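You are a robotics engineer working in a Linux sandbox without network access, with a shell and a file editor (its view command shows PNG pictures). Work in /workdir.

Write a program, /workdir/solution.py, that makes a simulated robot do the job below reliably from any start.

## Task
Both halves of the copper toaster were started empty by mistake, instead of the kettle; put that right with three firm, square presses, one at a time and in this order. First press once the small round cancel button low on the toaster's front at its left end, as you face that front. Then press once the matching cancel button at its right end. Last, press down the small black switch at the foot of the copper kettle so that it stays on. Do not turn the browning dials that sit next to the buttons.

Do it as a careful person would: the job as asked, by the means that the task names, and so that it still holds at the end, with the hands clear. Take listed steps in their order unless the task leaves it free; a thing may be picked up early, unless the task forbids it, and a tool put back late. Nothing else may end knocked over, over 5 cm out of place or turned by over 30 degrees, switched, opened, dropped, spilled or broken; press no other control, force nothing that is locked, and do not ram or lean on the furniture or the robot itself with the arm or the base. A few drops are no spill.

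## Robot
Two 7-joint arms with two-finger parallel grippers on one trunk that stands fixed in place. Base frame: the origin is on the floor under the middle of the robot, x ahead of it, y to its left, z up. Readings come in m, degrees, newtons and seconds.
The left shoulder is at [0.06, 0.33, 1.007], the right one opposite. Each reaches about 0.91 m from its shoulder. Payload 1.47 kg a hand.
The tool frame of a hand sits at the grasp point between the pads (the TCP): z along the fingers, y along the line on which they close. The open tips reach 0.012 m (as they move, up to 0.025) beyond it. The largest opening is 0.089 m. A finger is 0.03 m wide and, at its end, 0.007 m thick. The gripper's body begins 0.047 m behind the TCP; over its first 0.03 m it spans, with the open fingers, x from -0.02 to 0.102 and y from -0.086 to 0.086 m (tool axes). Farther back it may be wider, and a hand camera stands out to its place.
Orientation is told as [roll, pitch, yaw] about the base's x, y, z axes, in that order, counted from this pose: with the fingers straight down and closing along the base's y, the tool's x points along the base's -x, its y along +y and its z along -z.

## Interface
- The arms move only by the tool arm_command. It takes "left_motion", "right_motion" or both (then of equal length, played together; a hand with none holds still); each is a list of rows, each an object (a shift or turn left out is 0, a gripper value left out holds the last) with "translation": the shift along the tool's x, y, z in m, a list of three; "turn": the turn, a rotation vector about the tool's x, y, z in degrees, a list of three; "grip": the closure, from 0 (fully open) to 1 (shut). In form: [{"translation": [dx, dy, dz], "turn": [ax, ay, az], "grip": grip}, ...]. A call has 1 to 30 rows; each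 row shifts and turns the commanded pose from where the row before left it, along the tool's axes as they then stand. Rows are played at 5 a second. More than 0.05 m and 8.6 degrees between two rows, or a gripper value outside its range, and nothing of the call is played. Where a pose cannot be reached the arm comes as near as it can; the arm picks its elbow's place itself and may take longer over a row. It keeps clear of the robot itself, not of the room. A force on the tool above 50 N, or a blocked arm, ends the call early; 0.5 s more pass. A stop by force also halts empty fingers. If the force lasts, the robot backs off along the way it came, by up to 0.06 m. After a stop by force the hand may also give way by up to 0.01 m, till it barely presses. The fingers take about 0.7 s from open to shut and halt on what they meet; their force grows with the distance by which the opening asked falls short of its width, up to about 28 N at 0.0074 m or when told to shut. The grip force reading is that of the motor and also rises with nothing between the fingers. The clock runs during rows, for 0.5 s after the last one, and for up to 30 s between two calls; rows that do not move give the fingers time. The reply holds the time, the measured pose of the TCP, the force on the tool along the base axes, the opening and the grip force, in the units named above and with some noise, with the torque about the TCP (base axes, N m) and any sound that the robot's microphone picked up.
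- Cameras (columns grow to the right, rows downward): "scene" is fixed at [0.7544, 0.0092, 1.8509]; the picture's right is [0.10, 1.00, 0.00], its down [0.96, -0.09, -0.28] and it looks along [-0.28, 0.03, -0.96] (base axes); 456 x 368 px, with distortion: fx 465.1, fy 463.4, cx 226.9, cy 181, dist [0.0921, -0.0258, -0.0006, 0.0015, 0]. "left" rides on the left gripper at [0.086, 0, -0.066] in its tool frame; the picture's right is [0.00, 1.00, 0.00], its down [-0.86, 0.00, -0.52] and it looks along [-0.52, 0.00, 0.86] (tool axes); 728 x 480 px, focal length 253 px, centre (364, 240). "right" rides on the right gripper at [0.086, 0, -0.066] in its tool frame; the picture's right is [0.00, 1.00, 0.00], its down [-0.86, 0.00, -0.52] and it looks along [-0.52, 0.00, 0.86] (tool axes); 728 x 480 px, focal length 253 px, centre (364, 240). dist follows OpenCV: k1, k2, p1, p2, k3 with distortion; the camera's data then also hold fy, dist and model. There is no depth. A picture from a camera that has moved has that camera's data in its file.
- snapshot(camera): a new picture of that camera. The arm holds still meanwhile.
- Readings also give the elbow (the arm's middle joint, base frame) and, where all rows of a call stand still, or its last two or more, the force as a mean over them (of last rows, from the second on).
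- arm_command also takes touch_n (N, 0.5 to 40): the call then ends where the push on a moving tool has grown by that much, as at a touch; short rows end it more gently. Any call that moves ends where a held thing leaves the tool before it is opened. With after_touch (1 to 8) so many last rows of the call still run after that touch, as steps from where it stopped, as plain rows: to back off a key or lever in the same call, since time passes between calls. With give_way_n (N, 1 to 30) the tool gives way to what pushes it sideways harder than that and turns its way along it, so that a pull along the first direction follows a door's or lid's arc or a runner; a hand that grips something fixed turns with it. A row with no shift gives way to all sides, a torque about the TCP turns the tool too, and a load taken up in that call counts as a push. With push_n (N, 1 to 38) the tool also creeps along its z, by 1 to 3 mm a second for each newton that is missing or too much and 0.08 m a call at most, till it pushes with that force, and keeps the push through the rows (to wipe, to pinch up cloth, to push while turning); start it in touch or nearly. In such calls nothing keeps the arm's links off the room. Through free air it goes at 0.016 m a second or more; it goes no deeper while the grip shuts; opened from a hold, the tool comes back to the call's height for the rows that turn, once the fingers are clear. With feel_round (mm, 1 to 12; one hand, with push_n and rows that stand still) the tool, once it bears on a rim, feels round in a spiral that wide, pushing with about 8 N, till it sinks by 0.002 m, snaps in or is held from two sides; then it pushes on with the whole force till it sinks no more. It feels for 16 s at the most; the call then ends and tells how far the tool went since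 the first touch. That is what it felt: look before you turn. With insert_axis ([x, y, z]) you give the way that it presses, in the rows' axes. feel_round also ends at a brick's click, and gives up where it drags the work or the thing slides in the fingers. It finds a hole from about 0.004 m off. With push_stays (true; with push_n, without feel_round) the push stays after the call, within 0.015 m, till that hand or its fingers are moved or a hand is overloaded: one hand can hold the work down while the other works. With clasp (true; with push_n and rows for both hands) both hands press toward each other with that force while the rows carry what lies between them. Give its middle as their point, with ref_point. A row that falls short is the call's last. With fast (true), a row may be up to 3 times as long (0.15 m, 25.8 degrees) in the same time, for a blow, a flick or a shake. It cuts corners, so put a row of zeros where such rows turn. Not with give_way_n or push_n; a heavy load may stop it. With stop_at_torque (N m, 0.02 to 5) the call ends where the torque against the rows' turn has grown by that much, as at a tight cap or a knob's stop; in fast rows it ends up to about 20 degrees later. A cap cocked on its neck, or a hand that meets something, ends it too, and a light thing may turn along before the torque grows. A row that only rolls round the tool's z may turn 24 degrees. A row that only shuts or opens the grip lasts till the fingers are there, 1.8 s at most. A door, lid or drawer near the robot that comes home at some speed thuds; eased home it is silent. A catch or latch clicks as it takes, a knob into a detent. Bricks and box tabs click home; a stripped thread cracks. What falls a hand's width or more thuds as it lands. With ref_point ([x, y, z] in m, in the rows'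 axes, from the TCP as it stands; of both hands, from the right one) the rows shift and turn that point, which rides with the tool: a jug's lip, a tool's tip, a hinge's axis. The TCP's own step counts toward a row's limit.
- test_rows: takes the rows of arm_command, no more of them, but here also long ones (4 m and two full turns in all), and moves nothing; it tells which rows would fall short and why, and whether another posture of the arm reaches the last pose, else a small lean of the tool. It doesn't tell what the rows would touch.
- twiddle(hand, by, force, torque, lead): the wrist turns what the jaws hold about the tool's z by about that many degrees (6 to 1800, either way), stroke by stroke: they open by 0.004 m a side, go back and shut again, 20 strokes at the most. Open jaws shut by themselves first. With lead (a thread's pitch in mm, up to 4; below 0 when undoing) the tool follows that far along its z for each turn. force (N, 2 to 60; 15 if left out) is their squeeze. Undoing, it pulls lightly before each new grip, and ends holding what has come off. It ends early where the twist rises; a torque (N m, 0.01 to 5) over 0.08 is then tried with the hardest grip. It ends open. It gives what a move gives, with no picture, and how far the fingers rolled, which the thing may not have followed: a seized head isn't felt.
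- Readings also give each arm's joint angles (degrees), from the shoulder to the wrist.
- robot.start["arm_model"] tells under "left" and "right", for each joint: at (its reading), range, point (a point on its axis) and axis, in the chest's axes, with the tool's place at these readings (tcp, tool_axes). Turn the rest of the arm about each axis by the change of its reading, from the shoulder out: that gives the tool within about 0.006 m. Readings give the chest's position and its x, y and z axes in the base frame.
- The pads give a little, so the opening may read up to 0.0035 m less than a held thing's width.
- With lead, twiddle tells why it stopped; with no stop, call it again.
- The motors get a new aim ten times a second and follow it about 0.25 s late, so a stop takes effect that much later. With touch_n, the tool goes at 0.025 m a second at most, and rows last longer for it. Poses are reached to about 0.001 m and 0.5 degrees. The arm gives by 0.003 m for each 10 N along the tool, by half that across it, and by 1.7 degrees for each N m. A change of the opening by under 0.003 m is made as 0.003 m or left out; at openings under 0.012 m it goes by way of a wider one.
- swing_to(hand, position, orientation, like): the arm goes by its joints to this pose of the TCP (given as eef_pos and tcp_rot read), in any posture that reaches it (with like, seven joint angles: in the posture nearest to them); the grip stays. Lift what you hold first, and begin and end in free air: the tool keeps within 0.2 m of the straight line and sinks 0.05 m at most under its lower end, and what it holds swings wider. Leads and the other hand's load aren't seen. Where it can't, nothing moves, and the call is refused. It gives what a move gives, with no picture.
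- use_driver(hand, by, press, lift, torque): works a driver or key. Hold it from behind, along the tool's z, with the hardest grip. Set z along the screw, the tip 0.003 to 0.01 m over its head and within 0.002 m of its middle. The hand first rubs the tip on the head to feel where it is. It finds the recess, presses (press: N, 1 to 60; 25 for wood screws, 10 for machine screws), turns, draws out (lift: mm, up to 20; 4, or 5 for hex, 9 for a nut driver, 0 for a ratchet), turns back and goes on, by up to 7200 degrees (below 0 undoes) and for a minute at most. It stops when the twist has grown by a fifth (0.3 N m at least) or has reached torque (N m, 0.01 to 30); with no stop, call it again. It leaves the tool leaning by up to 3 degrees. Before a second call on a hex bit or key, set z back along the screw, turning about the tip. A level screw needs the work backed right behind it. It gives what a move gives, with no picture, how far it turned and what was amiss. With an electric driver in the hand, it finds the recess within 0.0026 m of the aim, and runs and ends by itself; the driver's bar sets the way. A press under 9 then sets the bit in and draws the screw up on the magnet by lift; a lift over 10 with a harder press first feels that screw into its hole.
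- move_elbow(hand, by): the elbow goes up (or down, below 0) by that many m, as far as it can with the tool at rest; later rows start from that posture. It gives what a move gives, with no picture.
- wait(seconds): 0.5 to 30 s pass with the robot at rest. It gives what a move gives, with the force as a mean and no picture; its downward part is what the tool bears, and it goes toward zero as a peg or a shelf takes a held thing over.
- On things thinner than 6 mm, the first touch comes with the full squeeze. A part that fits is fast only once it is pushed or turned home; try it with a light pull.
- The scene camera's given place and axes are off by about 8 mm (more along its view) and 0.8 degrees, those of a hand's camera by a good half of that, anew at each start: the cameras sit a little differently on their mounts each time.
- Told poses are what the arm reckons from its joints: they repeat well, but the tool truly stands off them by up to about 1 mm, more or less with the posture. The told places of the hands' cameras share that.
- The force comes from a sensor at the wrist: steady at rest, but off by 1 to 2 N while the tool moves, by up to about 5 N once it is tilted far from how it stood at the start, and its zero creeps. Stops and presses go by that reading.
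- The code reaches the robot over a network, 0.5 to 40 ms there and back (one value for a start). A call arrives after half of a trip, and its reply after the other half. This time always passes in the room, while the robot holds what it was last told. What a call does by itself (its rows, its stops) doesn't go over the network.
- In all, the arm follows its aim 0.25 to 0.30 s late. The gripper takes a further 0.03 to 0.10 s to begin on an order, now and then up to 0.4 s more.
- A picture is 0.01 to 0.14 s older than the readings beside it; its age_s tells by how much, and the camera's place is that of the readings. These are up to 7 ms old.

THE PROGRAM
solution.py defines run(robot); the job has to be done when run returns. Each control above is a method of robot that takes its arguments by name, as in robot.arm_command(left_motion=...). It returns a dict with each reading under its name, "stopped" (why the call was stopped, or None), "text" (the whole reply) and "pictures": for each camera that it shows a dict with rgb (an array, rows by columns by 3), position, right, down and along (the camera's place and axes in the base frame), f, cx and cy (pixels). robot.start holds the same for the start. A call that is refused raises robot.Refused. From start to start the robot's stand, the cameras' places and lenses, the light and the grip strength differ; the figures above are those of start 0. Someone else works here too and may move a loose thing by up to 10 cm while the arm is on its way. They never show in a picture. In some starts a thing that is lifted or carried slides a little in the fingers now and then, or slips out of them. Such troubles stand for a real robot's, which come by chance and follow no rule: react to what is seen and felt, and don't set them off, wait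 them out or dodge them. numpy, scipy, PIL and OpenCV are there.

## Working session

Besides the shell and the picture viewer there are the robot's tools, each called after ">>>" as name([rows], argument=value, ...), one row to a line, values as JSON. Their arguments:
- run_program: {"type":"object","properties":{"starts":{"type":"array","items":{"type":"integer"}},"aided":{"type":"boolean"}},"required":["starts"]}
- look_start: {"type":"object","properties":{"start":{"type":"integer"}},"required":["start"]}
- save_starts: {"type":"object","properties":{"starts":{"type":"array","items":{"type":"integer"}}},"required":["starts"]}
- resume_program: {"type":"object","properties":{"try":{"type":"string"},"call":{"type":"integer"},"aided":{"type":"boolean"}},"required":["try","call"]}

Start 0 reads:
time: 0.0
left_eef_pos: [0.3518, 0.1727, 1.2201]
left_tcp_rot: [0.0, 0.0, 0.0]
left_wrist_force: [0.0, 0.0, 0.0]
left_ft_torque: [0.0, 0.0, 0.0]
left_opening: 0.0888
left_gripper_force: 0.1
left_joint angles: [66.5, -23.7, -25.3, 94.5, -10.4, 107.0, -139.9]
left_elbow: [0.0511, 0.407, 1.2939]
right_eef_pos: [0.3809, -0.0909, 1.1835]
right_tcp_rot: [0.1, 0.0, 0.1]
right_wrist_force: [0.0, 0.0, 0.0]
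right_ft_torque: [0.0, 0.0, 0.0]
right_opening: 0.0888
right_gripper_force: 0.1
right_joint angles: [40.7, -11.0, -3.4, 92.8, -0.6, 98.1, -142.8]
right_elbow: [0.0589, -0.3352, 1.3049]
chest position: [-0.0002, -0.0001, 1.0069]
chest axes: [[1.0, 0.0, 0.0], [0.0, 1.0, 0.0], [0.0, 0.0, 1.0]]
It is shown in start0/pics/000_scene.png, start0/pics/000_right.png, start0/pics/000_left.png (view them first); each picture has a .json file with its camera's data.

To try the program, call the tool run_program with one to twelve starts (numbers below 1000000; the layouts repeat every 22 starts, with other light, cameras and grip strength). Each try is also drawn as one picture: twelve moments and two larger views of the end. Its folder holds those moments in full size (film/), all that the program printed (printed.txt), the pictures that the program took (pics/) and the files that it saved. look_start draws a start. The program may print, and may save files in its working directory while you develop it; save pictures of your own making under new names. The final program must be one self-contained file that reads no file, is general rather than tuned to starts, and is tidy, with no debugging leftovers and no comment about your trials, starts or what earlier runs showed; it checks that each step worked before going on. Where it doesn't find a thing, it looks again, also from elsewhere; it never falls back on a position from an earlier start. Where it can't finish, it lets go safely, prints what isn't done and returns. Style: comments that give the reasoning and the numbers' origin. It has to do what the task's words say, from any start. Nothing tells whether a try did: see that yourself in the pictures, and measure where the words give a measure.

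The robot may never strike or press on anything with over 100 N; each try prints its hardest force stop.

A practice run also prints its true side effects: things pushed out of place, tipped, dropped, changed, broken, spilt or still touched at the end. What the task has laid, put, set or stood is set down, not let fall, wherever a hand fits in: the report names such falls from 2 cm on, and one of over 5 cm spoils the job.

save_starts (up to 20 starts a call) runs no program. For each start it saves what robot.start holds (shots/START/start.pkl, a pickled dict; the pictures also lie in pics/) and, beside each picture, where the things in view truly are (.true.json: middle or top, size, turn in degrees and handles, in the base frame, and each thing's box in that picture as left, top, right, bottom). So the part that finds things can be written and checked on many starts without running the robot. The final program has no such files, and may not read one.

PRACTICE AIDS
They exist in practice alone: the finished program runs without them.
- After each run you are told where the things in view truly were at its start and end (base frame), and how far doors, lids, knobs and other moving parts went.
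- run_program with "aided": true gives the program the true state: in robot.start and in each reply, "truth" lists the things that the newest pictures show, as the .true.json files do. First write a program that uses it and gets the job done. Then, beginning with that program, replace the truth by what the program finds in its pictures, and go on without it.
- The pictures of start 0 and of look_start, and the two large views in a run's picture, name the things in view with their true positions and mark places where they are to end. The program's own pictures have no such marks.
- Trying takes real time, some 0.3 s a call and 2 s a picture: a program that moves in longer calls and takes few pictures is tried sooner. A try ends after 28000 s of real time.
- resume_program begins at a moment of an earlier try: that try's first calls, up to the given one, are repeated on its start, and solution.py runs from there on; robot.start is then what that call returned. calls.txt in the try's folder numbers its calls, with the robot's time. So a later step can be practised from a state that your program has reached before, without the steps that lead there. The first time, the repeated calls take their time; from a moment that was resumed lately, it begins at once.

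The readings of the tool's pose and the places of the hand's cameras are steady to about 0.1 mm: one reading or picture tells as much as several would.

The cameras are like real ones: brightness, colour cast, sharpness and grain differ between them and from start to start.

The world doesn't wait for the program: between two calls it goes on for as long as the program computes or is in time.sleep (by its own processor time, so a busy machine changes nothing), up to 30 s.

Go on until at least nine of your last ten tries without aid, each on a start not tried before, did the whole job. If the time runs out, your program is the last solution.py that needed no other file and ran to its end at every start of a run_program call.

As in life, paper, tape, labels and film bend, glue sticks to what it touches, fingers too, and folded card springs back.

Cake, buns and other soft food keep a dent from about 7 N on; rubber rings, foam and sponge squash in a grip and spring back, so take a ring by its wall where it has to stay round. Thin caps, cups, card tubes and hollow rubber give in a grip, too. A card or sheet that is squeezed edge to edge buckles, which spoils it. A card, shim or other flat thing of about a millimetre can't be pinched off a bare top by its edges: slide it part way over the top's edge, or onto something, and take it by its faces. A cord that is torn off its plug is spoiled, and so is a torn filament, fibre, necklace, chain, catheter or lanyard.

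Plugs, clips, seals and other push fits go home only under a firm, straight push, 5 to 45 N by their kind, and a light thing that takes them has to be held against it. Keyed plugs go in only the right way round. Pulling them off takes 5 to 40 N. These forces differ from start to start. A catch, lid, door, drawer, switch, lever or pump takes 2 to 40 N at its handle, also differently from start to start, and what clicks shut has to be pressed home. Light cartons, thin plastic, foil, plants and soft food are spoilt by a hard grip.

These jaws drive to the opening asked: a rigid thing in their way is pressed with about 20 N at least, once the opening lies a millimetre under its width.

```bash
cd /workdir; ls -laR . | head -50; cat start0/pics/*.json; python3 -c "import cv2, numpy, scipy; print(cv2.__version__, numpy.__version__, scipy.__version__)"; nproc; free -g
```

```text
.:
total 16
drwxr-xr-x  4 agent agent 4096 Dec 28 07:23 .
drwxr-xr-x 22 root  root  4096 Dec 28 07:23 ..
drwxr-xr-x  2 agent agent 4096 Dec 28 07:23 pics
drwxr-xr-x  3 agent agent 4096 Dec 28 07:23 start0

./pics:
total 8
drwxr-xr-x 2 agent agent 4096 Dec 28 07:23 .
drwxr-xr-x 4 agent agent 4096 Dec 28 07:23 ..

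./start0:
total 12
drwxr-xr-x 3 agent agent 4096 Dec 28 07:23 .
drwxr-xr-x 4 agent agent 4096 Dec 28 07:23 ..
drwxr-xr-x 2 agent agent 4096 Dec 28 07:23 pics

./start0/pics:
total 1132
drwxr-xr-x 2 agent agent   4096 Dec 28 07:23 .
drwxr-xr-x 3 agent agent   4096 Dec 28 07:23 ..
-rw-r--r-- 1 agent agent    192 Jan  1  1970 000_left.json
-rw-r--r-- 1 agent agent 427841 Jan  1  1970 000_left.png
-rw-r--r-- 1 agent agent    195 Jan  1  1970 000_right.json
-rw-r--r-- 1 agent agent 440568 Jan  1  1970 000_right.png
-rw-r--r-- 1 agent agent    276 Jan  1  1970 000_scene.json
-rw-r--r-- 1 agent agent 264477 Jan  1  1970 000_scene.png
{"position": [0.2655, 0.1732, 1.2864], "right": [-0.001, 1.0, 0.0017], "down": [0.8564, -0.0, 0.5163], "along": [0.5163, 0.0019, -0.8564], "f": 253.0, "cx": 364.0, "cy": 240.0, "age_s": 0.052}{"position": [0.2946, -0.0905, 1.2492], "right": [-0.002, 1.0, 0.0021], "down": [0.8563, 0.0007, 0.5164], "along": [0.5164, 0.0028, -0.8563], "f": 253.0, "cx": 364.0, "cy": 240.0, "age_s": 0.047}{"position": [0.7544, 0.0092, 1.8509], "right": [0.0966, 0.9953, 0.0], "down": [0.9564, -0.0928, -0.2768], "along": [-0.2756, 0.0267, -0.9609], "f": 465.1, "cx": 226.9, "cy": 181.0, "fy": 463.4, "dist": [0.0921, -0.0258, -0.0006, 0.0015, 0], "model": "radial", "age_s": 0.079}4.12.0 2.3.5 1.16.1
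2
               total        used        free      shared  buff/cache   available
Mem:               3           0           3           0           0           3
Swap:              0           0           0
```

View /workdir/start0/pics/000_scene.png

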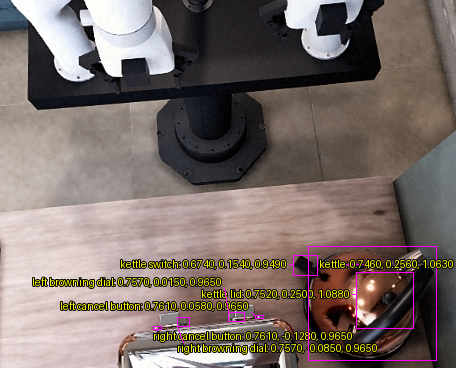

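View /workdir/start0/pics/000_right.png

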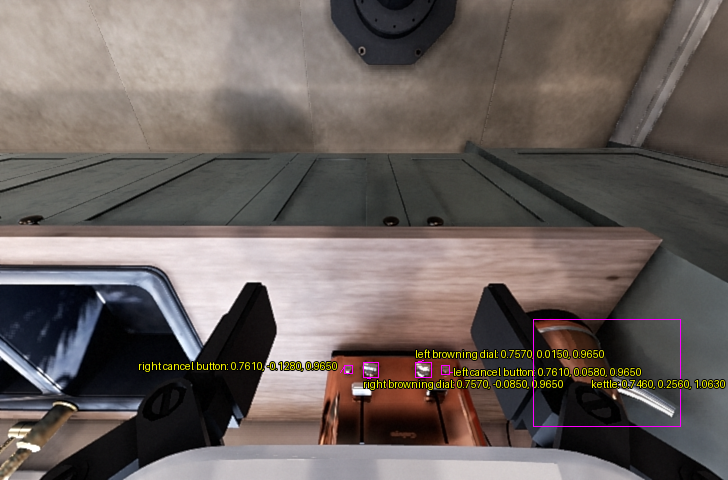

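View /workdir/start0/pics/000_left.png

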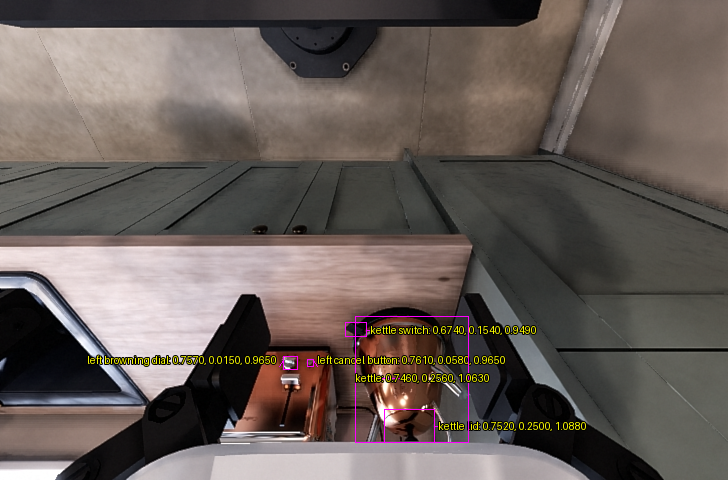

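>>> save_starts(starts=[0,1,2,3,4,5,6,7,8,9,10,11,12,13,14,15,16,17,18,19])

```text
shots/0: start.pkl, pics/000_scene.true.json, pics/000_right.true.json, pics/000_left.true.json
shots/1: start.pkl, pics/000_scene.true.json, pics/000_right.true.json, pics/000_left.true.json
shots/2: start.pkl, pics/000_scene.true.json, pics/000_right.true.json, pics/000_left.true.json
shots/3: start.pkl, pics/000_scene.true.json, pics/000_right.true.json, pics/000_left.true.json
shots/4: start.pkl, pics/000_scene.true.json, pics/000_right.true.json, pics/000_left.true.json
shots/5: start.pkl, pics/000_scene.true.json, pics/000_right.true.json, pics/000_left.true.json
shots/6: start.pkl, pics/000_scene.true.json, pics/000_right.true.json, pics/000_left.true.json
shots/7: start.pkl, pics/000_scene.true.json, pics/000_right.true.json, pics/000_left.true.json
shots/8: start.pkl, pics/000_scene.true.json, pics/000_right.true.json, pics/000_left.true.json
shots/9: start.pkl, pics/000_scene.true.json, pics/000_right.true.json, pics/000_left.true.json
shots/10: start.pkl, pics/000_scene.true.json, pics/000_right.true.json, pics/000_left.true.json
shots/11: start.pkl, pics/000_scene.true.json, pics/000_right.true.json, pics/000_left.true.json
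shots/12: start.pkl, pics/000_scene.true.json, pics/000_right.true.json, pics/000_left.true.json
shots/13: start.pkl, pics/000_scene.true.json, pics/000_right.true.json, pics/000_left.true.json
shots/14: start.pkl, pics/000_scene.true.json, pics/000_right.true.json, pics/000_left.true.json
shots/15: start.pkl, pics/000_scene.true.json, pics/000_right.true.json, pics/000_left.true.json
shots/16: start.pkl, pics/000_scene.true.json, pics/000_right.true.json, pics/000_left.true.json
shots/17: start.pkl, pics/000_scene.true.json, pics/000_right.true.json, pics/000_left.true.json
shots/18: start.pkl, pics/000_scene.true.json, pics/000_right.true.json, pics/000_left.true.json
shots/19: start.pkl, pics/000_scene.true.json, pics/000_right.true.json, pics/000_left.true.json
```

>>> save_starts(starts=[20,21,22,23,24,25,44,45])

```text
shots/20: start.pkl, pics/000_scene.true.json, pics/000_right.true.json, pics/000_left.true.json
shots/21: start.pkl, pics/000_scene.true.json, pics/000_right.true.json, pics/000_left.true.json
shots/22: start.pkl, pics/000_scene.true.json, pics/000_right.true.json, pics/000_left.true.json
shots/23: start.pkl, pics/000_scene.true.json, pics/000_right.true.json, pics/000_left.true.json
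shots/24: start.pkl, pics/000_scene.true.json, pics/000_right.true.json, pics/000_left.true.json
shots/25: start.pkl, pics/000_scene.true.json, pics/000_right.true.json, pics/000_left.true.json
shots/44: start.pkl, pics/000_scene.true.json, pics/000_right.true.json, pics/000_left.true.json
shots/45: start.pkl, pics/000_scene.true.json, pics/000_right.true.json, pics/000_left.true.json
```

```bash
cd /workdir; ls -R shots/0; cat shots/0/pics/*.true.json; python3 -c "
import pickle
s=pickle.load(open('shots/0/start.pkl','rb'))
for k,v in s.items():
    if k=='pictures':
        for c,p in v.items(): print(c,{a:(b.shape if hasattr(b,'shape') else b) for a,b in p.items()})
    else: print(k,repr(v))
"
```

```text
shots/0:
pics
start.pkl

shots/0/pics:
000_left.json
000_left.png
000_left.true.json
000_right.json
000_right.png
000_right.true.json
000_scene.json
000_scene.png
000_scene.true.json
{"time_s": 0.0, "things": [{"name": "left cancel button", "centre": [0.761, 0.058, 0.965], "handles": [[0.758, 0.058, 0.965]], "moves": "slides", "axis": [1.0, 0.0, 0.0], "now": -0.0, "shut_open": [0.0, 0.003], "box": [307, 359, 313, 366]}, {"name": "right cancel button", "centre": [0.761, -0.128, 0.965], "handles": [[0.758, -0.128, 0.965]], "moves": "slides", "axis": [1.0, 0.0, 0.0], "now": -0.0, "shut_open": [0.0, 0.003]}, {"name": "kettle switch", "centre": [0.674, 0.154, 0.949], "handles": [[0.671, 0.15, 0.953]], "moves": "turns", "axis": [0.78, -0.62, -0.01], "pivot": [0.698, 0.184, 0.949], "now": 0.0, "shut_open": [0.0, 14.0], "box": [345, 322, 366, 336]}, {"name": "kettle lid", "centre": [0.752, 0.25, 1.088], "handles": [[0.752, 0.25, 1.113]], "moves": "turns", "axis": [-0.64, 0.77, 0.01], "pivot": [0.785, 0.278, 1.081], "now": -0.0, "shut_open": [0.0, 105.0], "box": [384, 409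, 434, 442]}, {"name": "right browning dial", "centre": [0.757, -0.085, 0.965], "handles": [[0.752, -0.085, 0.965]], "moves": "turns", "axis": [1.0, 0.0, 0.0], "pivot": [0.764, -0.085, 0.965], "now": 100.0, "shut_open": [0.0, 250.0]}, {"name": "left browning dial", "centre": [0.757, 0.015, 0.965], "handles": [[0.752, 0.015, 0.965]], "moves": "turns", "axis": [1.0, 0.0, 0.0], "pivot": [0.764, 0.015, 0.965], "now": 100.0, "shut_open": [0.0, 250.0], "box": [283, 356, 297, 369]}, {"name": "kettle", "centre": [0.746, 0.256, 1.063], "size": [0.219, 0.187, 0.272], "yaw": -50.0, "tilt": 0, "foot_top_z": [0.926, 1.2], "handles": [[0.762, 0.238, 1.185]], "box": [355, 316, 468, 442]}]}{"time_s": 0.0, "things": [{"name": "left cancel button", "centre": [0.761, 0.058, 0.965], "handles": [[0.758, 0.058, 0.965]], "moves": "slides", "axis": [1.0, 0.0, 0.0], "now": -0.0, "shut_open": [0.0, 0.003], "box": [441, 365, 449, 374]}, {"name": "right cancel button", "centre": [0.761, -0.128, 0.965], "handles": [[0.758, -0.128, 0.965]], "moves": "slides", "axis": [1.0, 0.0, 0.0], "now": -0.0, "shut_open": [0.0, 0.003], "box": [344, 365, 352, 373]}, {"name": "kettle switch", "centre": [0.674, 0.154, 0.949], "handles": [[0.671, 0.15, 0.953]], "moves": "turns", "axis": [0.78, -0.62, -0.01], "pivot": [0.698, 0.184, 0.949], "now": 0.0, "shut_open": [0.0, 14.0]}, {"name": "kettle lid", "centre": [0.752, 0.25, 1.088], "handles": [[0.752, 0.25, 1.113]], "moves": "turns", "axis": [-0.64, 0.77, 0.01], "pivot": [0.785, 0.278, 1.081], "now": -0.0, "shut_open": [0.0, 105.0]}, {"name": "right browning dial", "centre": [0.757, -0.085, 0.965], "handles": [[0.752, -0.085, 0.965]], "moves": "turns", "axis": [1.0, 0.0, 0.0], "pivot": [0.764, -0.085, 0.965], "now": 100.0, "shut_open": [0.0, 250.0], "box": [363, 362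, 378, 377]}, {"name": "left browning dial", "centre": [0.757, 0.015, 0.965], "handles": [[0.752, 0.015, 0.965]], "moves": "turns", "axis": [1.0, 0.0, 0.0], "pivot": [0.764, 0.015, 0.965], "now": 100.0, "shut_open": [0.0, 250.0], "box": [415, 362, 431, 377]}, {"name": "kettle", "centre": [0.746, 0.256, 1.063], "size": [0.219, 0.187, 0.272], "yaw": -50.0, "tilt": 0, "foot_top_z": [0.926, 1.2], "handles": [[0.762, 0.238, 1.185]], "box": [533, 319, 680, 426]}]}{"time_s": 0.0, "things": [{"name": "left cancel button", "centre": [0.761, 0.058, 0.965], "handles": [[0.758, 0.058, 0.965]], "moves": "slides", "axis": [1.0, 0.0, 0.0], "now": -0.0, "shut_open": [0.0, 0.003], "box": [255, 315, 263, 318]}, {"name": "right cancel button", "centre": [0.761, -0.128, 0.965], "handles": [[0.758, -0.128, 0.965]], "moves": "slides", "axis": [1.0, 0.0, 0.0], "now": -0.0, "shut_open": [0.0, 0.003], "box": [153, 326, 161, 329]}, {"name": "kettle switch", "centre": [0.674, 0.154, 0.949], "handles": [[0.671, 0.15, 0.953]], "moves": "turns", "axis": [0.78, -0.62, -0.01], "pivot": [0.698, 0.184, 0.949], "now": 0.0, "shut_open": [0.0, 14.0], "box": [293, 255, 317, 275]}, {"name": "kettle lid", "centre": [0.752, 0.25, 1.088], "handles": [[0.752, 0.25, 1.113]], "moves": "turns", "axis": [-0.64, 0.77, 0.01], "pivot": [0.785, 0.278, 1.081], "now": -0.0, "shut_open": [0.0, 105.0], "box": [356, 272, 413, 328]}, {"name": "right browning dial", "centre": [0.757, -0.085, 0.965], "handles": [[0.752, -0.085, 0.965]], "moves": "turns", "axis": [1.0, 0.0, 0.0], "pivot": [0.764, -0.085, 0.965], "now": 100.0, "shut_open": [0.0, 250.0], "box": [177, 317, 189, 326]}, {"name": "left browning dial", "centre": [0.757, 0.015, 0.965], "handles": [[0.752, 0.015, 0.965]], "moves": "turns", "axis": [1.0, 0.0, 0.0], "pivot":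 [0.764, 0.015, 0.965], "now": 100.0, "shut_open": [0.0, 250.0], "box": [228, 312, 244, 321]}, {"name": "kettle", "centre": [0.746, 0.256, 1.063], "size": [0.219, 0.187, 0.272], "yaw": -50.0, "tilt": 0, "foot_top_z": [0.926, 1.2], "handles": [[0.762, 0.238, 1.185]], "box": [308, 246, 436, 360]}]}stopped None
text 'time: 0.0\nleft_eef_pos: [0.3518, 0.1727, 1.2201]\nleft_tcp_rot: [0.0, 0.0, 0.0]\nleft_wrist_force: [0.0, 0.0, 0.0]\nleft_ft_torque: [0.0, 0.0, 0.0]\nleft_opening: 0.0888\nleft_gripper_force: 0.1\nleft_joint angles: [66.5, -23.7, -25.3, 94.5, -10.4, 107.0, -139.9]\nleft_elbow: [0.0511, 0.407, 1.2939]\nright_eef_pos: [0.3809, -0.0909, 1.1835]\nright_tcp_rot: [0.1, 0.0, 0.1]\nright_wrist_force: [0.0, 0.0, 0.0]\nright_ft_torque: [0.0, 0.0, 0.0]\nright_opening: 0.0888\nright_gripper_force: 0.1\nright_joint angles: [40.7, -11.0, -3.4, 92.8, -0.6, 98.1, -142.8]\nright_elbow: [0.0589, -0.3352, 1.3049]\nchest position: [-0.0002, -0.0001, 1.0069]\nchest axes: [[1.0, 0.0, 0.0], [0.0, 1.0, 0.0], [0.0, 0.0, 1.0]]'
time 0.0
left_eef_pos [0.3518, 0.1727, 1.2201]
left_tcp_rot [0.0, 0.0, 0.0]
left_wrist_force [0.0, 0.0, 0.0]
left_ft_torque [0.0, 0.0, 0.0]
left_opening 0.0888
left_gripper_force 0.1
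left_joint angles [66.5, -23.7, -25.3, 94.5, -10.4, 107.0, -139.9]
left_elbow [0.0511, 0.407, 1.2939]
right_eef_pos [0.3809, -0.0909, 1.1835]
right_tcp_rot [0.1, 0.0, 0.1]
right_wrist_force [0.0, 0.0, 0.0]
right_ft_torque [0.0, 0.0, 0.0]
right_opening 0.0888
right_gripper_force 0.1
right_joint angles [40.7, -11.0, -3.4, 92.8, -0.6, 98.1, -142.8]
right_elbow [0.0589, -0.3352, 1.3049]
chest position [-0.0002, -0.0001, 1.0069]
chest axes [[1.0, 0.0, 0.0], [0.0, 1.0, 0.0], [0.0, 0.0, 1.0]]
scene {'position': (3,), 'right': (3,), 'down': (3,), 'along': (3,), 'f': 465.1, 'cx': 226.9, 'cy': 181.0, 'fy': 463.4, 'dist': (5,), 'model': 'radial', 'age_s': 0.079, 'rgb': (368, 456, 3)}
right {'position': (3,), 'right': (3,), 'down': (3,), 'along': (3,), 'f': 253.0, 'cx': 364.0, 'cy': 240.0, 'age_s': 0.047, 'rgb': (480, 728, 3)}
left {'position': (3,), 'right': (3,), 'down': (3,), 'along': (3,), 'f': 253.0, 'cx': 364.0, 'cy': 240.0, 'age_s': 0.052, 'rgb': (480, 728, 3)}
arm_model {'left': {'at': [66.47, -23.74, -25.28, 94.51, -10.37, 106.97, -139.93], 'range': [[-175.0, 175.0], [-116.0, 118.0], [-175.0, 175.0], [-3.0, 181.0], [-175.0, 175.0], [-95.0, 178.0], [-175.0, 175.0]], 'point': [[0.06, 0.33, 0.0], [0.06, 0.33, 0.0], [0.0129, 0.4382, 0.2682], [0.0508, 0.4073, 0.2873], [0.2936, 0.2214, 0.4599], [0.2936, 0.2214, 0.4599], [0.3517, 0.1725, 0.3629]], 'axis': [[0.0, 0.0, -1.0], [0.9169, 0.3991, 0.0], [0.1607, -0.3692, -0.9153], [0.6731, 0.7193, -0.1719], [-0.7323, 0.6156, -0.2911], [0.6435, 0.7655, 0.0002], [0.0004, -0.0007, 1.0]], 'slides': [False, False, False, False, False, False, False], 'tcp': [0.3517, 0.1726, 0.2131], 'tool_axes': [[-1.0, -0.0004, 0.0004], [-0.0004, 1.0, 0.0007], [-0.0004, 0.0007, -1.0]]}, 'right': {'at': [40.73, -10.97, -3.42, 92.77, -0.61, 98.14, -142.8], 'range':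 [[-175.0, 175.0], [-116.0, 118.0], [-175.0, 175.0], [-3.0, 181.0], [-175.0, 175.0], [-95.0, 178.0], [-175.0, 175.0]], 'point': [[0.06, -0.33, 0.0], [0.06, -0.33, 0.0], [0.0177, -0.3664, 0.2876], [0.0588, -0.3352, 0.2976], [0.3203, -0.1372, 0.4231], [0.3203, -0.1372, 0.4231], [0.3808, -0.0911, 0.3261]], 'axis': [[0.0, 0.0, 1.0], [-0.6525, 0.7578, 0.0], [-0.1442, -0.1242, 0.9817], [-0.6069, 0.7947, 0.0114], [0.7876, 0.5995, 0.1423], [-0.6057, 0.7957, 0.0008], [0.0, 0.001, -1.0]], 'slides': [False, False, False, False, False, False, False], 'tcp': [0.3808, -0.091, 0.1763], 'tool_axes': [[-1.0, -0.0015, 0.0], [-0.0015, 1.0, 0.001], [0.0, 0.001, -1.0]]}}
```

```bash
cd /workdir; mkdir -p dev; cat > dev/lst.py <<'E'
import json,glob,pickle,numpy as np,cv2,os
ss=sorted(int(d) for d in os.listdir('shots'))
for s in ss:
    T={t['name']:t for t in json.load(open(f'shots/{s}/pics/000_scene.true.json'))['things']}
    for c in ('left','right'):
        for t in json.load(open(f'shots/{s}/pics/000_{c}.true.json'))['things']: T.setdefault(t['name'],t)
    st=pickle.load(open(f'shots/{s}/start.pkl','rb'))
    g=lambda n,k:T.get(n,{}).get(k)
    print(s,'L',g('left cancel button','handles'),'R',g('right cancel button','handles'),'ax',g('left cancel button','axis'),'| sw',g('kettle switch','handles'),g('kettle switch','axis'),'K',g('kettle','centre'),g('kettle','yaw'),g('kettle','size'),g('kettle','foot_top_z'), [n for n in T if n not in ('left cancel button','right cancel button','kettle switch','kettle lid','kettle','left browning dial','right browning dial')])
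    print('     ',st['left_eef_pos'],st['right_eef_pos'],st['left_tcp_rot'],st['right_tcp_rot'],st['chest position'],st['pictures']['scene']['position'],st['pictures']['scene']['f'], st['pictures']['left']['f'])
for c in ('scene','left','right'):
    ims=[]
    for s in ss:
        im=pickle.load(open(f'shots/{s}/start.pkl','rb'))['pictures'][c]['rgb'][:,:,::-1].copy()
        im=cv2.resize(im,(456,368) if c=='scene' else (485,320),interpolation=cv2.INTER_AREA)
        cv2.putText(im,str(s),(5,25),0,0.8,(0,255,255),2); ims.append(im)
    for k in range(0,len(ims),16):
        g=ims[k:k+16]
        while len(g)%4: g.append(np.zeros_like(g[0]))
        cv2.imwrite(f'dev/m_{c}_{k//16}.png',np.vstack([np.hstack(g[i:i+4]) for i in range(0,len(g),4)]))
E
python3 dev/lst.py
```

```text
0 L [[0.758, 0.058, 0.965]] R [[0.758, -0.128, 0.965]] ax [1.0, 0.0, 0.0] | sw [[0.671, 0.15, 0.953]] [0.78, -0.62, -0.01] K [0.746, 0.256, 1.063] -50.0 [0.219, 0.187, 0.272] [0.926, 1.2] []
      [0.3518, 0.1727, 1.2201] [0.3809, -0.0909, 1.1835] [0.0, 0.0, 0.0] [0.1, 0.0, 0.1] [-0.0002, -0.0001, 1.0069] [0.7544 0.0092 1.8509] 465.1 253.0
1 L [[0.708, 0.108, 0.965]] R [[0.708, -0.078, 0.965]] ax [1.0, 0.0, 0.0] | sw [[0.621, 0.2, 0.953]] [0.78, -0.62, -0.01] K None None None None []
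      [0.2833, 0.1497, 1.3059] [0.3137, -0.0656, 1.2655] [0.0, 0.0, 0.0] [0.0, 0.0, 0.0] [0.0, 0.0, 1.0071] [0.364  0.0679 1.8634] 492.8 253.0
2 L [[0.708, 0.058, 0.965]] R [[0.708, -0.128, 0.965]] ax [1.0, 0.0, 0.0] | sw [[0.621, 0.15, 0.953]] [0.78, -0.62, -0.01] K None None None None []
      [0.3259, 0.2176, 1.2802] [0.3774, -0.1038, 1.183] [0.0, 0.0, 0.0] [0.0, 0.0, 0.0] [0.0002, 0.0001, 1.0072] [ 0.6338 -0.0557  1.8664] 379.2 253.0
3 L [[0.758, 0.058, 0.965]] R [[0.758, -0.128, 0.965]] ax [1.0, 0.0, 0.0] | sw [[0.671, 0.15, 0.953]] [0.78, -0.62, -0.01] K None None None None []
      [0.3397, 0.195, 1.2725] [0.312, -0.0741, 1.2719] [0.1, 0.1, 0.0] [0.1, 0.0, -0.1] [0.0, -0.0001, 1.0069] [0.6914 0.0407 1.8808] 478.1 253.0
4 L [[0.708, 0.108, 0.965]] R [[0.708, -0.078, 0.965]] ax [1.0, 0.0, 0.0] | sw [[0.621, 0.2, 0.953]] [0.78, -0.62, -0.01] K [0.696, 0.306, 1.063] -50.0 [0.219, 0.187, 0.272] [0.926, 1.2] []
      [0.3409, 0.1941, 1.2267] [0.3091, -0.0846, 1.2795] [-0.1, 0.0, 0.3] [0.0, 0.0, 0.0] [0.0001, -0.0001, 1.007] [0.6421 0.0391 1.8546] 472.9 253.0
5 L [[0.708, 0.058, 0.965]] R [[0.708, -0.128, 0.965]] ax [1.0, 0.0, 0.0] | sw [[0.621, 0.15, 0.953]] [0.78, -0.62, -0.01] K [0.696, 0.256, 1.063] -50.0 [0.219, 0.187, 0.272] [0.926, 1.2] []
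      [0.3382, 0.1979, 1.2431] [0.3689, -0.1317, 1.2105] [0.0, 0.0, 0.0] [0.0, 0.0, 0.0] [-0.0001, 0.0001, 1.007] [ 0.7177 -0.0885  1.8368] 406.5 253.0
6 L [[0.758, 0.058, 0.965]] R [[0.758, -0.128, 0.965]] ax [1.0, 0.0, 0.0] | sw [[0.671, 0.15, 0.953]] [0.78, -0.62, -0.01] K None None None None []
      [0.3363, 0.2004, 1.2079] [0.375, -0.1119, 1.2366] [0.1, 0.0, -0.2] [0.0, 0.0, 0.1] [0.0, -0.0001, 1.0071] [0.6143 0.0511 1.8865] 492.8 253.0
7 L [[0.708, 0.108, 0.965]] R [[0.708, -0.078, 0.965]] ax [1.0, 0.0, 0.0] | sw [[0.621, 0.2, 0.953]] [0.78, -0.62, -0.01] K [0.696, 0.306, 1.063] -50.0 [0.219, 0.187, 0.272] [0.926, 1.2] []
      [0.3234, 0.2206, 1.2086] [0.3056, -0.0961, 1.2705] [0.0, 0.0, 0.0] [0.0, 0.0, 0.0] [0.0001, -0.0001, 1.0069] [ 0.7288 -0.0457  1.8307] 430.7 253.0
8 L [[0.708, 0.058, 0.965]] R [[0.708, -0.128, 0.965]] ax [1.0, 0.0, 0.0] | sw [[0.621, 0.15, 0.953]] [0.78, -0.62, -0.01] K [0.696, 0.256, 1.063] -50.0 [0.219, 0.187, 0.272] [0.926, 1.2] []
      [0.3544, 0.1674, 1.2206] [0.3063, -0.0943, 1.2514] [0.0, -0.1, 0.0] [0.0, 0.0, 0.0] [-0.0001, -0.0001, 1.0069] [ 0.4578 -0.0277  1.8721] 492.8 253.0
9 L [[0.758, 0.058, 0.965]] R [[0.758, -0.128, 0.965]] ax [1.0, 0.0, 0.0] | sw [[0.671, 0.15, 0.953]] [0.78, -0.62, -0.01] K None None None None []
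      [0.3445, 0.1859, 1.2276] [0.3655, -0.1407, 1.2338] [0.0, 0.0, 0.0] [0.0, 0.0, 0.0] [-0.0, 0.0002, 1.007] [ 0.5999 -0.049   1.8787] 461.6 253.0
10 L [[0.708, 0.108, 0.965]] R [[0.708, -0.078, 0.965]] ax [1.0, 0.0, 0.0] | sw [[0.621, 0.2, 0.953]] [0.78, -0.62, -0.01] K None None None None []
      [0.3184, 0.2282, 1.2897] [0.3168, -0.0459, 1.1831] [0.1, 0.0, 0.0] [0.0, 0.0, 0.0] [0.0, 0.0, 1.007] [0.2499 0.0642 1.8293] 492.8 253.0
11 L [[0.708, 0.058, 0.965]] R [[0.708, -0.128, 0.965]] ax [1.0, 0.0, 0.0] | sw [[0.621, 0.15, 0.953]] [0.78, -0.62, -0.01] K [0.696, 0.256, 1.063] -50.0 [0.219, 0.187, 0.272] [0.926, 1.2] []
      [0.3307, 0.2097, 1.2192] [0.3706, -0.127, 1.2193] [0.0, 0.0, 0.0] [0.0, 0.0, 0.0] [0.0001, -0.0, 1.007] [ 0.4521 -0.0211  1.8723] 492.8 253.0
12 L [[0.708, 0.108, 0.965]] R [[0.708, -0.078, 0.965]] ax [1.0, 0.0, 0.0] | sw [[0.621, 0.2, 0.953]] [0.78, -0.62, -0.01] K None None None None []
      [0.3162, 0.2306, 1.2661] [0.3089, -0.0837, 1.2838] [-0.1, 0.1, 0.0] [0.0, 0.0, 0.0] [-0.0001, 0.0002, 1.007] [ 0.6593 -0.0121  1.8538] 395.5 253.0
13 L [[0.708, 0.058, 0.965]] R [[0.708, -0.128, 0.965]] ax [1.0, 0.0, 0.0] | sw [[0.621, 0.15, 0.953]] [0.78, -0.62, -0.01] K [0.696, 0.256, 1.063] -50.0 [0.219, 0.187, 0.272] [0.926, 1.2] []
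      [0.3492, 0.1769, 1.2057] [0.3003, -0.1121, 1.2797] [0.0, -0.1, 0.0] [-0.1, 0.1, 0.0] [-0.0, 0.0001, 1.007] [ 0.7068 -0.0639  1.8469] 452.6 253.0
14 L [[0.708, 0.058, 0.965]] R [[0.708, -0.128, 0.965]] ax [1.0, 0.0, 0.0] | sw [[0.621, 0.15, 0.953]] [0.78, -0.62, -0.01] K [0.696, 0.256, 1.063] -50.0 [0.219, 0.187, 0.272] [0.926, 1.2] []
      [0.3465, 0.1827, 1.2275] [0.3091, -0.083, 1.2716] [0.0, 0.0, 0.0] [0.0, -0.1, -0.1] [0.0002, -0.0001, 1.0068] [0.5894 0.044  1.8727] 466.9 253.0
15 L [[0.708, 0.058, 0.965]] R [[0.708, -0.128, 0.965]] ax [1.0, 0.0, 0.0] | sw [[0.621, 0.15, 0.953]] [0.78, -0.62, -0.01] K [0.696, 0.256, 1.063] -50.0 [0.219, 0.187, 0.272] [0.926, 1.2] []
      [0.3323, 0.2067, 1.2582] [0.3826, -0.0855, 1.1826] [0.0, 0.0, -0.1] [0.0, 0.0, 0.0] [-0.0001, 0.0002, 1.0071] [0.7012 0.0558 1.8534] 492.8 253.0
16 L [[0.708, 0.058, 0.965]] R [[0.708, -0.128, 0.965]] ax [1.0, 0.0, 0.0] | sw [[0.621, 0.15, 0.953]] [0.78, -0.62, -0.01] K [0.696, 0.256, 1.063] -50.0 [0.219, 0.187, 0.272] [0.926, 1.2] []
      [0.3441, 0.1867, 1.2422] [0.3114, -0.0725, 1.2343] [0.0, 0.0, 0.0] [0.0, 0.0, 0.1] [0.0, 0.0002, 1.007] [ 0.3896 -0.0373  1.8652] 492.8 253.0
17 L [[0.708, 0.058, 0.965]] R [[0.708, -0.128, 0.965]] ax [1.0, 0.0, 0.0] | sw [[0.621, 0.15, 0.953]] [0.78, -0.62, -0.01] K None None None None []
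      [0.282, 0.1526, 1.2941] [0.3017, -0.1078, 1.3012] [0.0, -0.1, 0.0] [0.0, 0.0, 0.0] [-0.0001, -0.0001, 1.0068] [ 0.199  -0.0073  1.8183] 492.8 253.0
18 L [[0.708, 0.058, 0.965]] R [[0.708, -0.128, 0.965]] ax [1.0, 0.0, 0.0] | sw [[0.621, 0.15, 0.953]] [0.78, -0.62, -0.01] K [0.696, 0.256, 1.063] -50.0 [0.219, 0.187, 0.272] [0.926, 1.2] []
      [0.3275, 0.2146, 1.263] [0.3761, -0.1075, 1.1823] [0.0, 0.0, 0.0] [-0.1, 0.1, 0.0] [0.0001, 0.0, 1.007] [ 0.6212 -0.0925  1.8617] 386.9 253.0
19 L [[0.708, 0.058, 0.965]] R [[0.708, -0.128, 0.965]] ax [1.0, 0.0, 0.0] | sw [[0.621, 0.15, 0.953]] [0.78, -0.62, -0.01] K None None None None []
      [0.2893, 0.1369, 1.3021] [0.3706, -0.1265, 1.2491] [0.0, 0.0, -0.1] [0.0, 0.0, 0.0] [-0.0, 0.0, 1.007] [ 0.728  -0.0992  1.831 ] 364.5 253.0
20 L [[0.708, 0.058, 0.965]] R [[0.708, -0.128, 0.965]] ax [1.0, 0.0, 0.0] | sw [[0.621, 0.15, 0.953]] [0.78, -0.62, -0.01] K [0.696, 0.256, 1.063] -50.0 [0.219, 0.187, 0.272] [0.926, 1.2] []
      [0.3556, 0.1639, 1.2318] [0.3595, -0.1546, 1.2553] [0.1, -0.2, 0.0] [0.0, 0.0, 0.0] [-0.0, -0.0001, 1.0068] [0.6115 0.0305 1.851 ] 492.8 253.0
21 L [[0.708, 0.058, 0.965]] R [[0.708, -0.128, 0.965]] ax [1.0, 0.0, 0.0] | sw [[0.621, 0.15, 0.953]] [0.78, -0.62, -0.01] K None None None None []
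      [0.2924, 0.1313, 1.2664] [0.3071, -0.0928, 1.2989] [0.0, 0.0, 0.0] [0.0, 0.0, 0.0] [-0.0, -0.0001, 1.0069] [ 0.594  -0.0132  1.8705] 412.6 253.0
22 L [[0.758, 0.058, 0.965]] R [[0.758, -0.128, 0.965]] ax [1.0, 0.0, 0.0] | sw [[0.671, 0.15, 0.953]] [0.78, -0.62, -0.01] K None None None None []
      [0.3409, 0.1925, 1.2122] [0.2963, -0.1214, 1.2898] [0.0, 0.0, 0.0] [0.0, 0.0, 0.0] [-0.0, -0.0, 1.0068] [0.6749 0.0441 1.8874] 409.0 253.0
23 L [[0.708, 0.108, 0.965]] R [[0.708, -0.078, 0.965]] ax [1.0, 0.0, 0.0] | sw [[0.621, 0.2, 0.953]] [0.78, -0.62, -0.01] K None None None None []
      [0.3187, 0.2275, 1.266] [0.3866, -0.0614, 1.1825] [0.0, 0.0, 0.0] [0.0, 0.0, 0.0] [0.0002, -0.0001, 1.0069] [0.5996 0.0757 1.8636] 482.5 253.0
24 L [[0.708, 0.058, 0.965]] R None ax [1.0, 0.0, 0.0] | sw [[0.621, 0.15, 0.953]] [0.78, -0.62, -0.01] K [0.696, 0.256, 1.063] -50.0 [0.219, 0.187, 0.272] [0.926, 1.2] []
      [0.3583, 0.1585, 1.2532] [0.3008, -0.1092, 1.3041] [0.0, 0.0, 0.0] [0.0, 0.0, 0.0] [0.0, 0.0001, 1.0071] [0.7282 0.0238 1.8402] 426.0 253.0
25 L [[0.758, 0.058, 0.965]] R [[0.758, -0.128, 0.965]] ax [1.0, 0.0, 0.0] | sw [[0.671, 0.15, 0.953]] [0.78, -0.62, -0.01] K None None None None []
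      [0.3441, 0.1872, 1.2748] [0.3084, -0.0865, 1.2456] [0.0, 0.0, 0.1] [0.0, 0.0, 0.0] [-0.0001, 0.0001, 1.007] [0.6536 0.0315 1.8868] 486.5 253.0
44 L [[0.758, 0.058, 0.965]] R [[0.758, -0.128, 0.965]] ax [1.0, 0.0, 0.0] | sw [[0.671, 0.15, 0.953]] [0.78, -0.62, -0.01] K None None None None []
      [0.3515, 0.1732, 1.2418] [0.3086, -0.0861, 1.2808] [0.0, 0.0, 0.1] [0.0, 0.0, 0.0] [0.0, 0.0001, 1.0069] [ 0.7735 -0.0372  1.8524] 419.2 253.0
45 L [[0.708, 0.108, 0.965]] R [[0.708, -0.078, 0.965]] ax [1.0, 0.0, 0.0] | sw [[0.621, 0.2, 0.953]] [0.78, -0.62, -0.01] K [0.696, 0.306, 1.063] -50.0 [0.219, 0.187, 0.272] [0.926, 1.2] []
      [0.3471, 0.1809, 1.2331] [0.3139, -0.0651, 1.2498] [0.1, 0.0, -0.1] [0.0, 0.0, -0.1] [-0.0, 0.0, 1.0069] [ 0.6196 -0.0303  1.8532] 457.7 253.0
```

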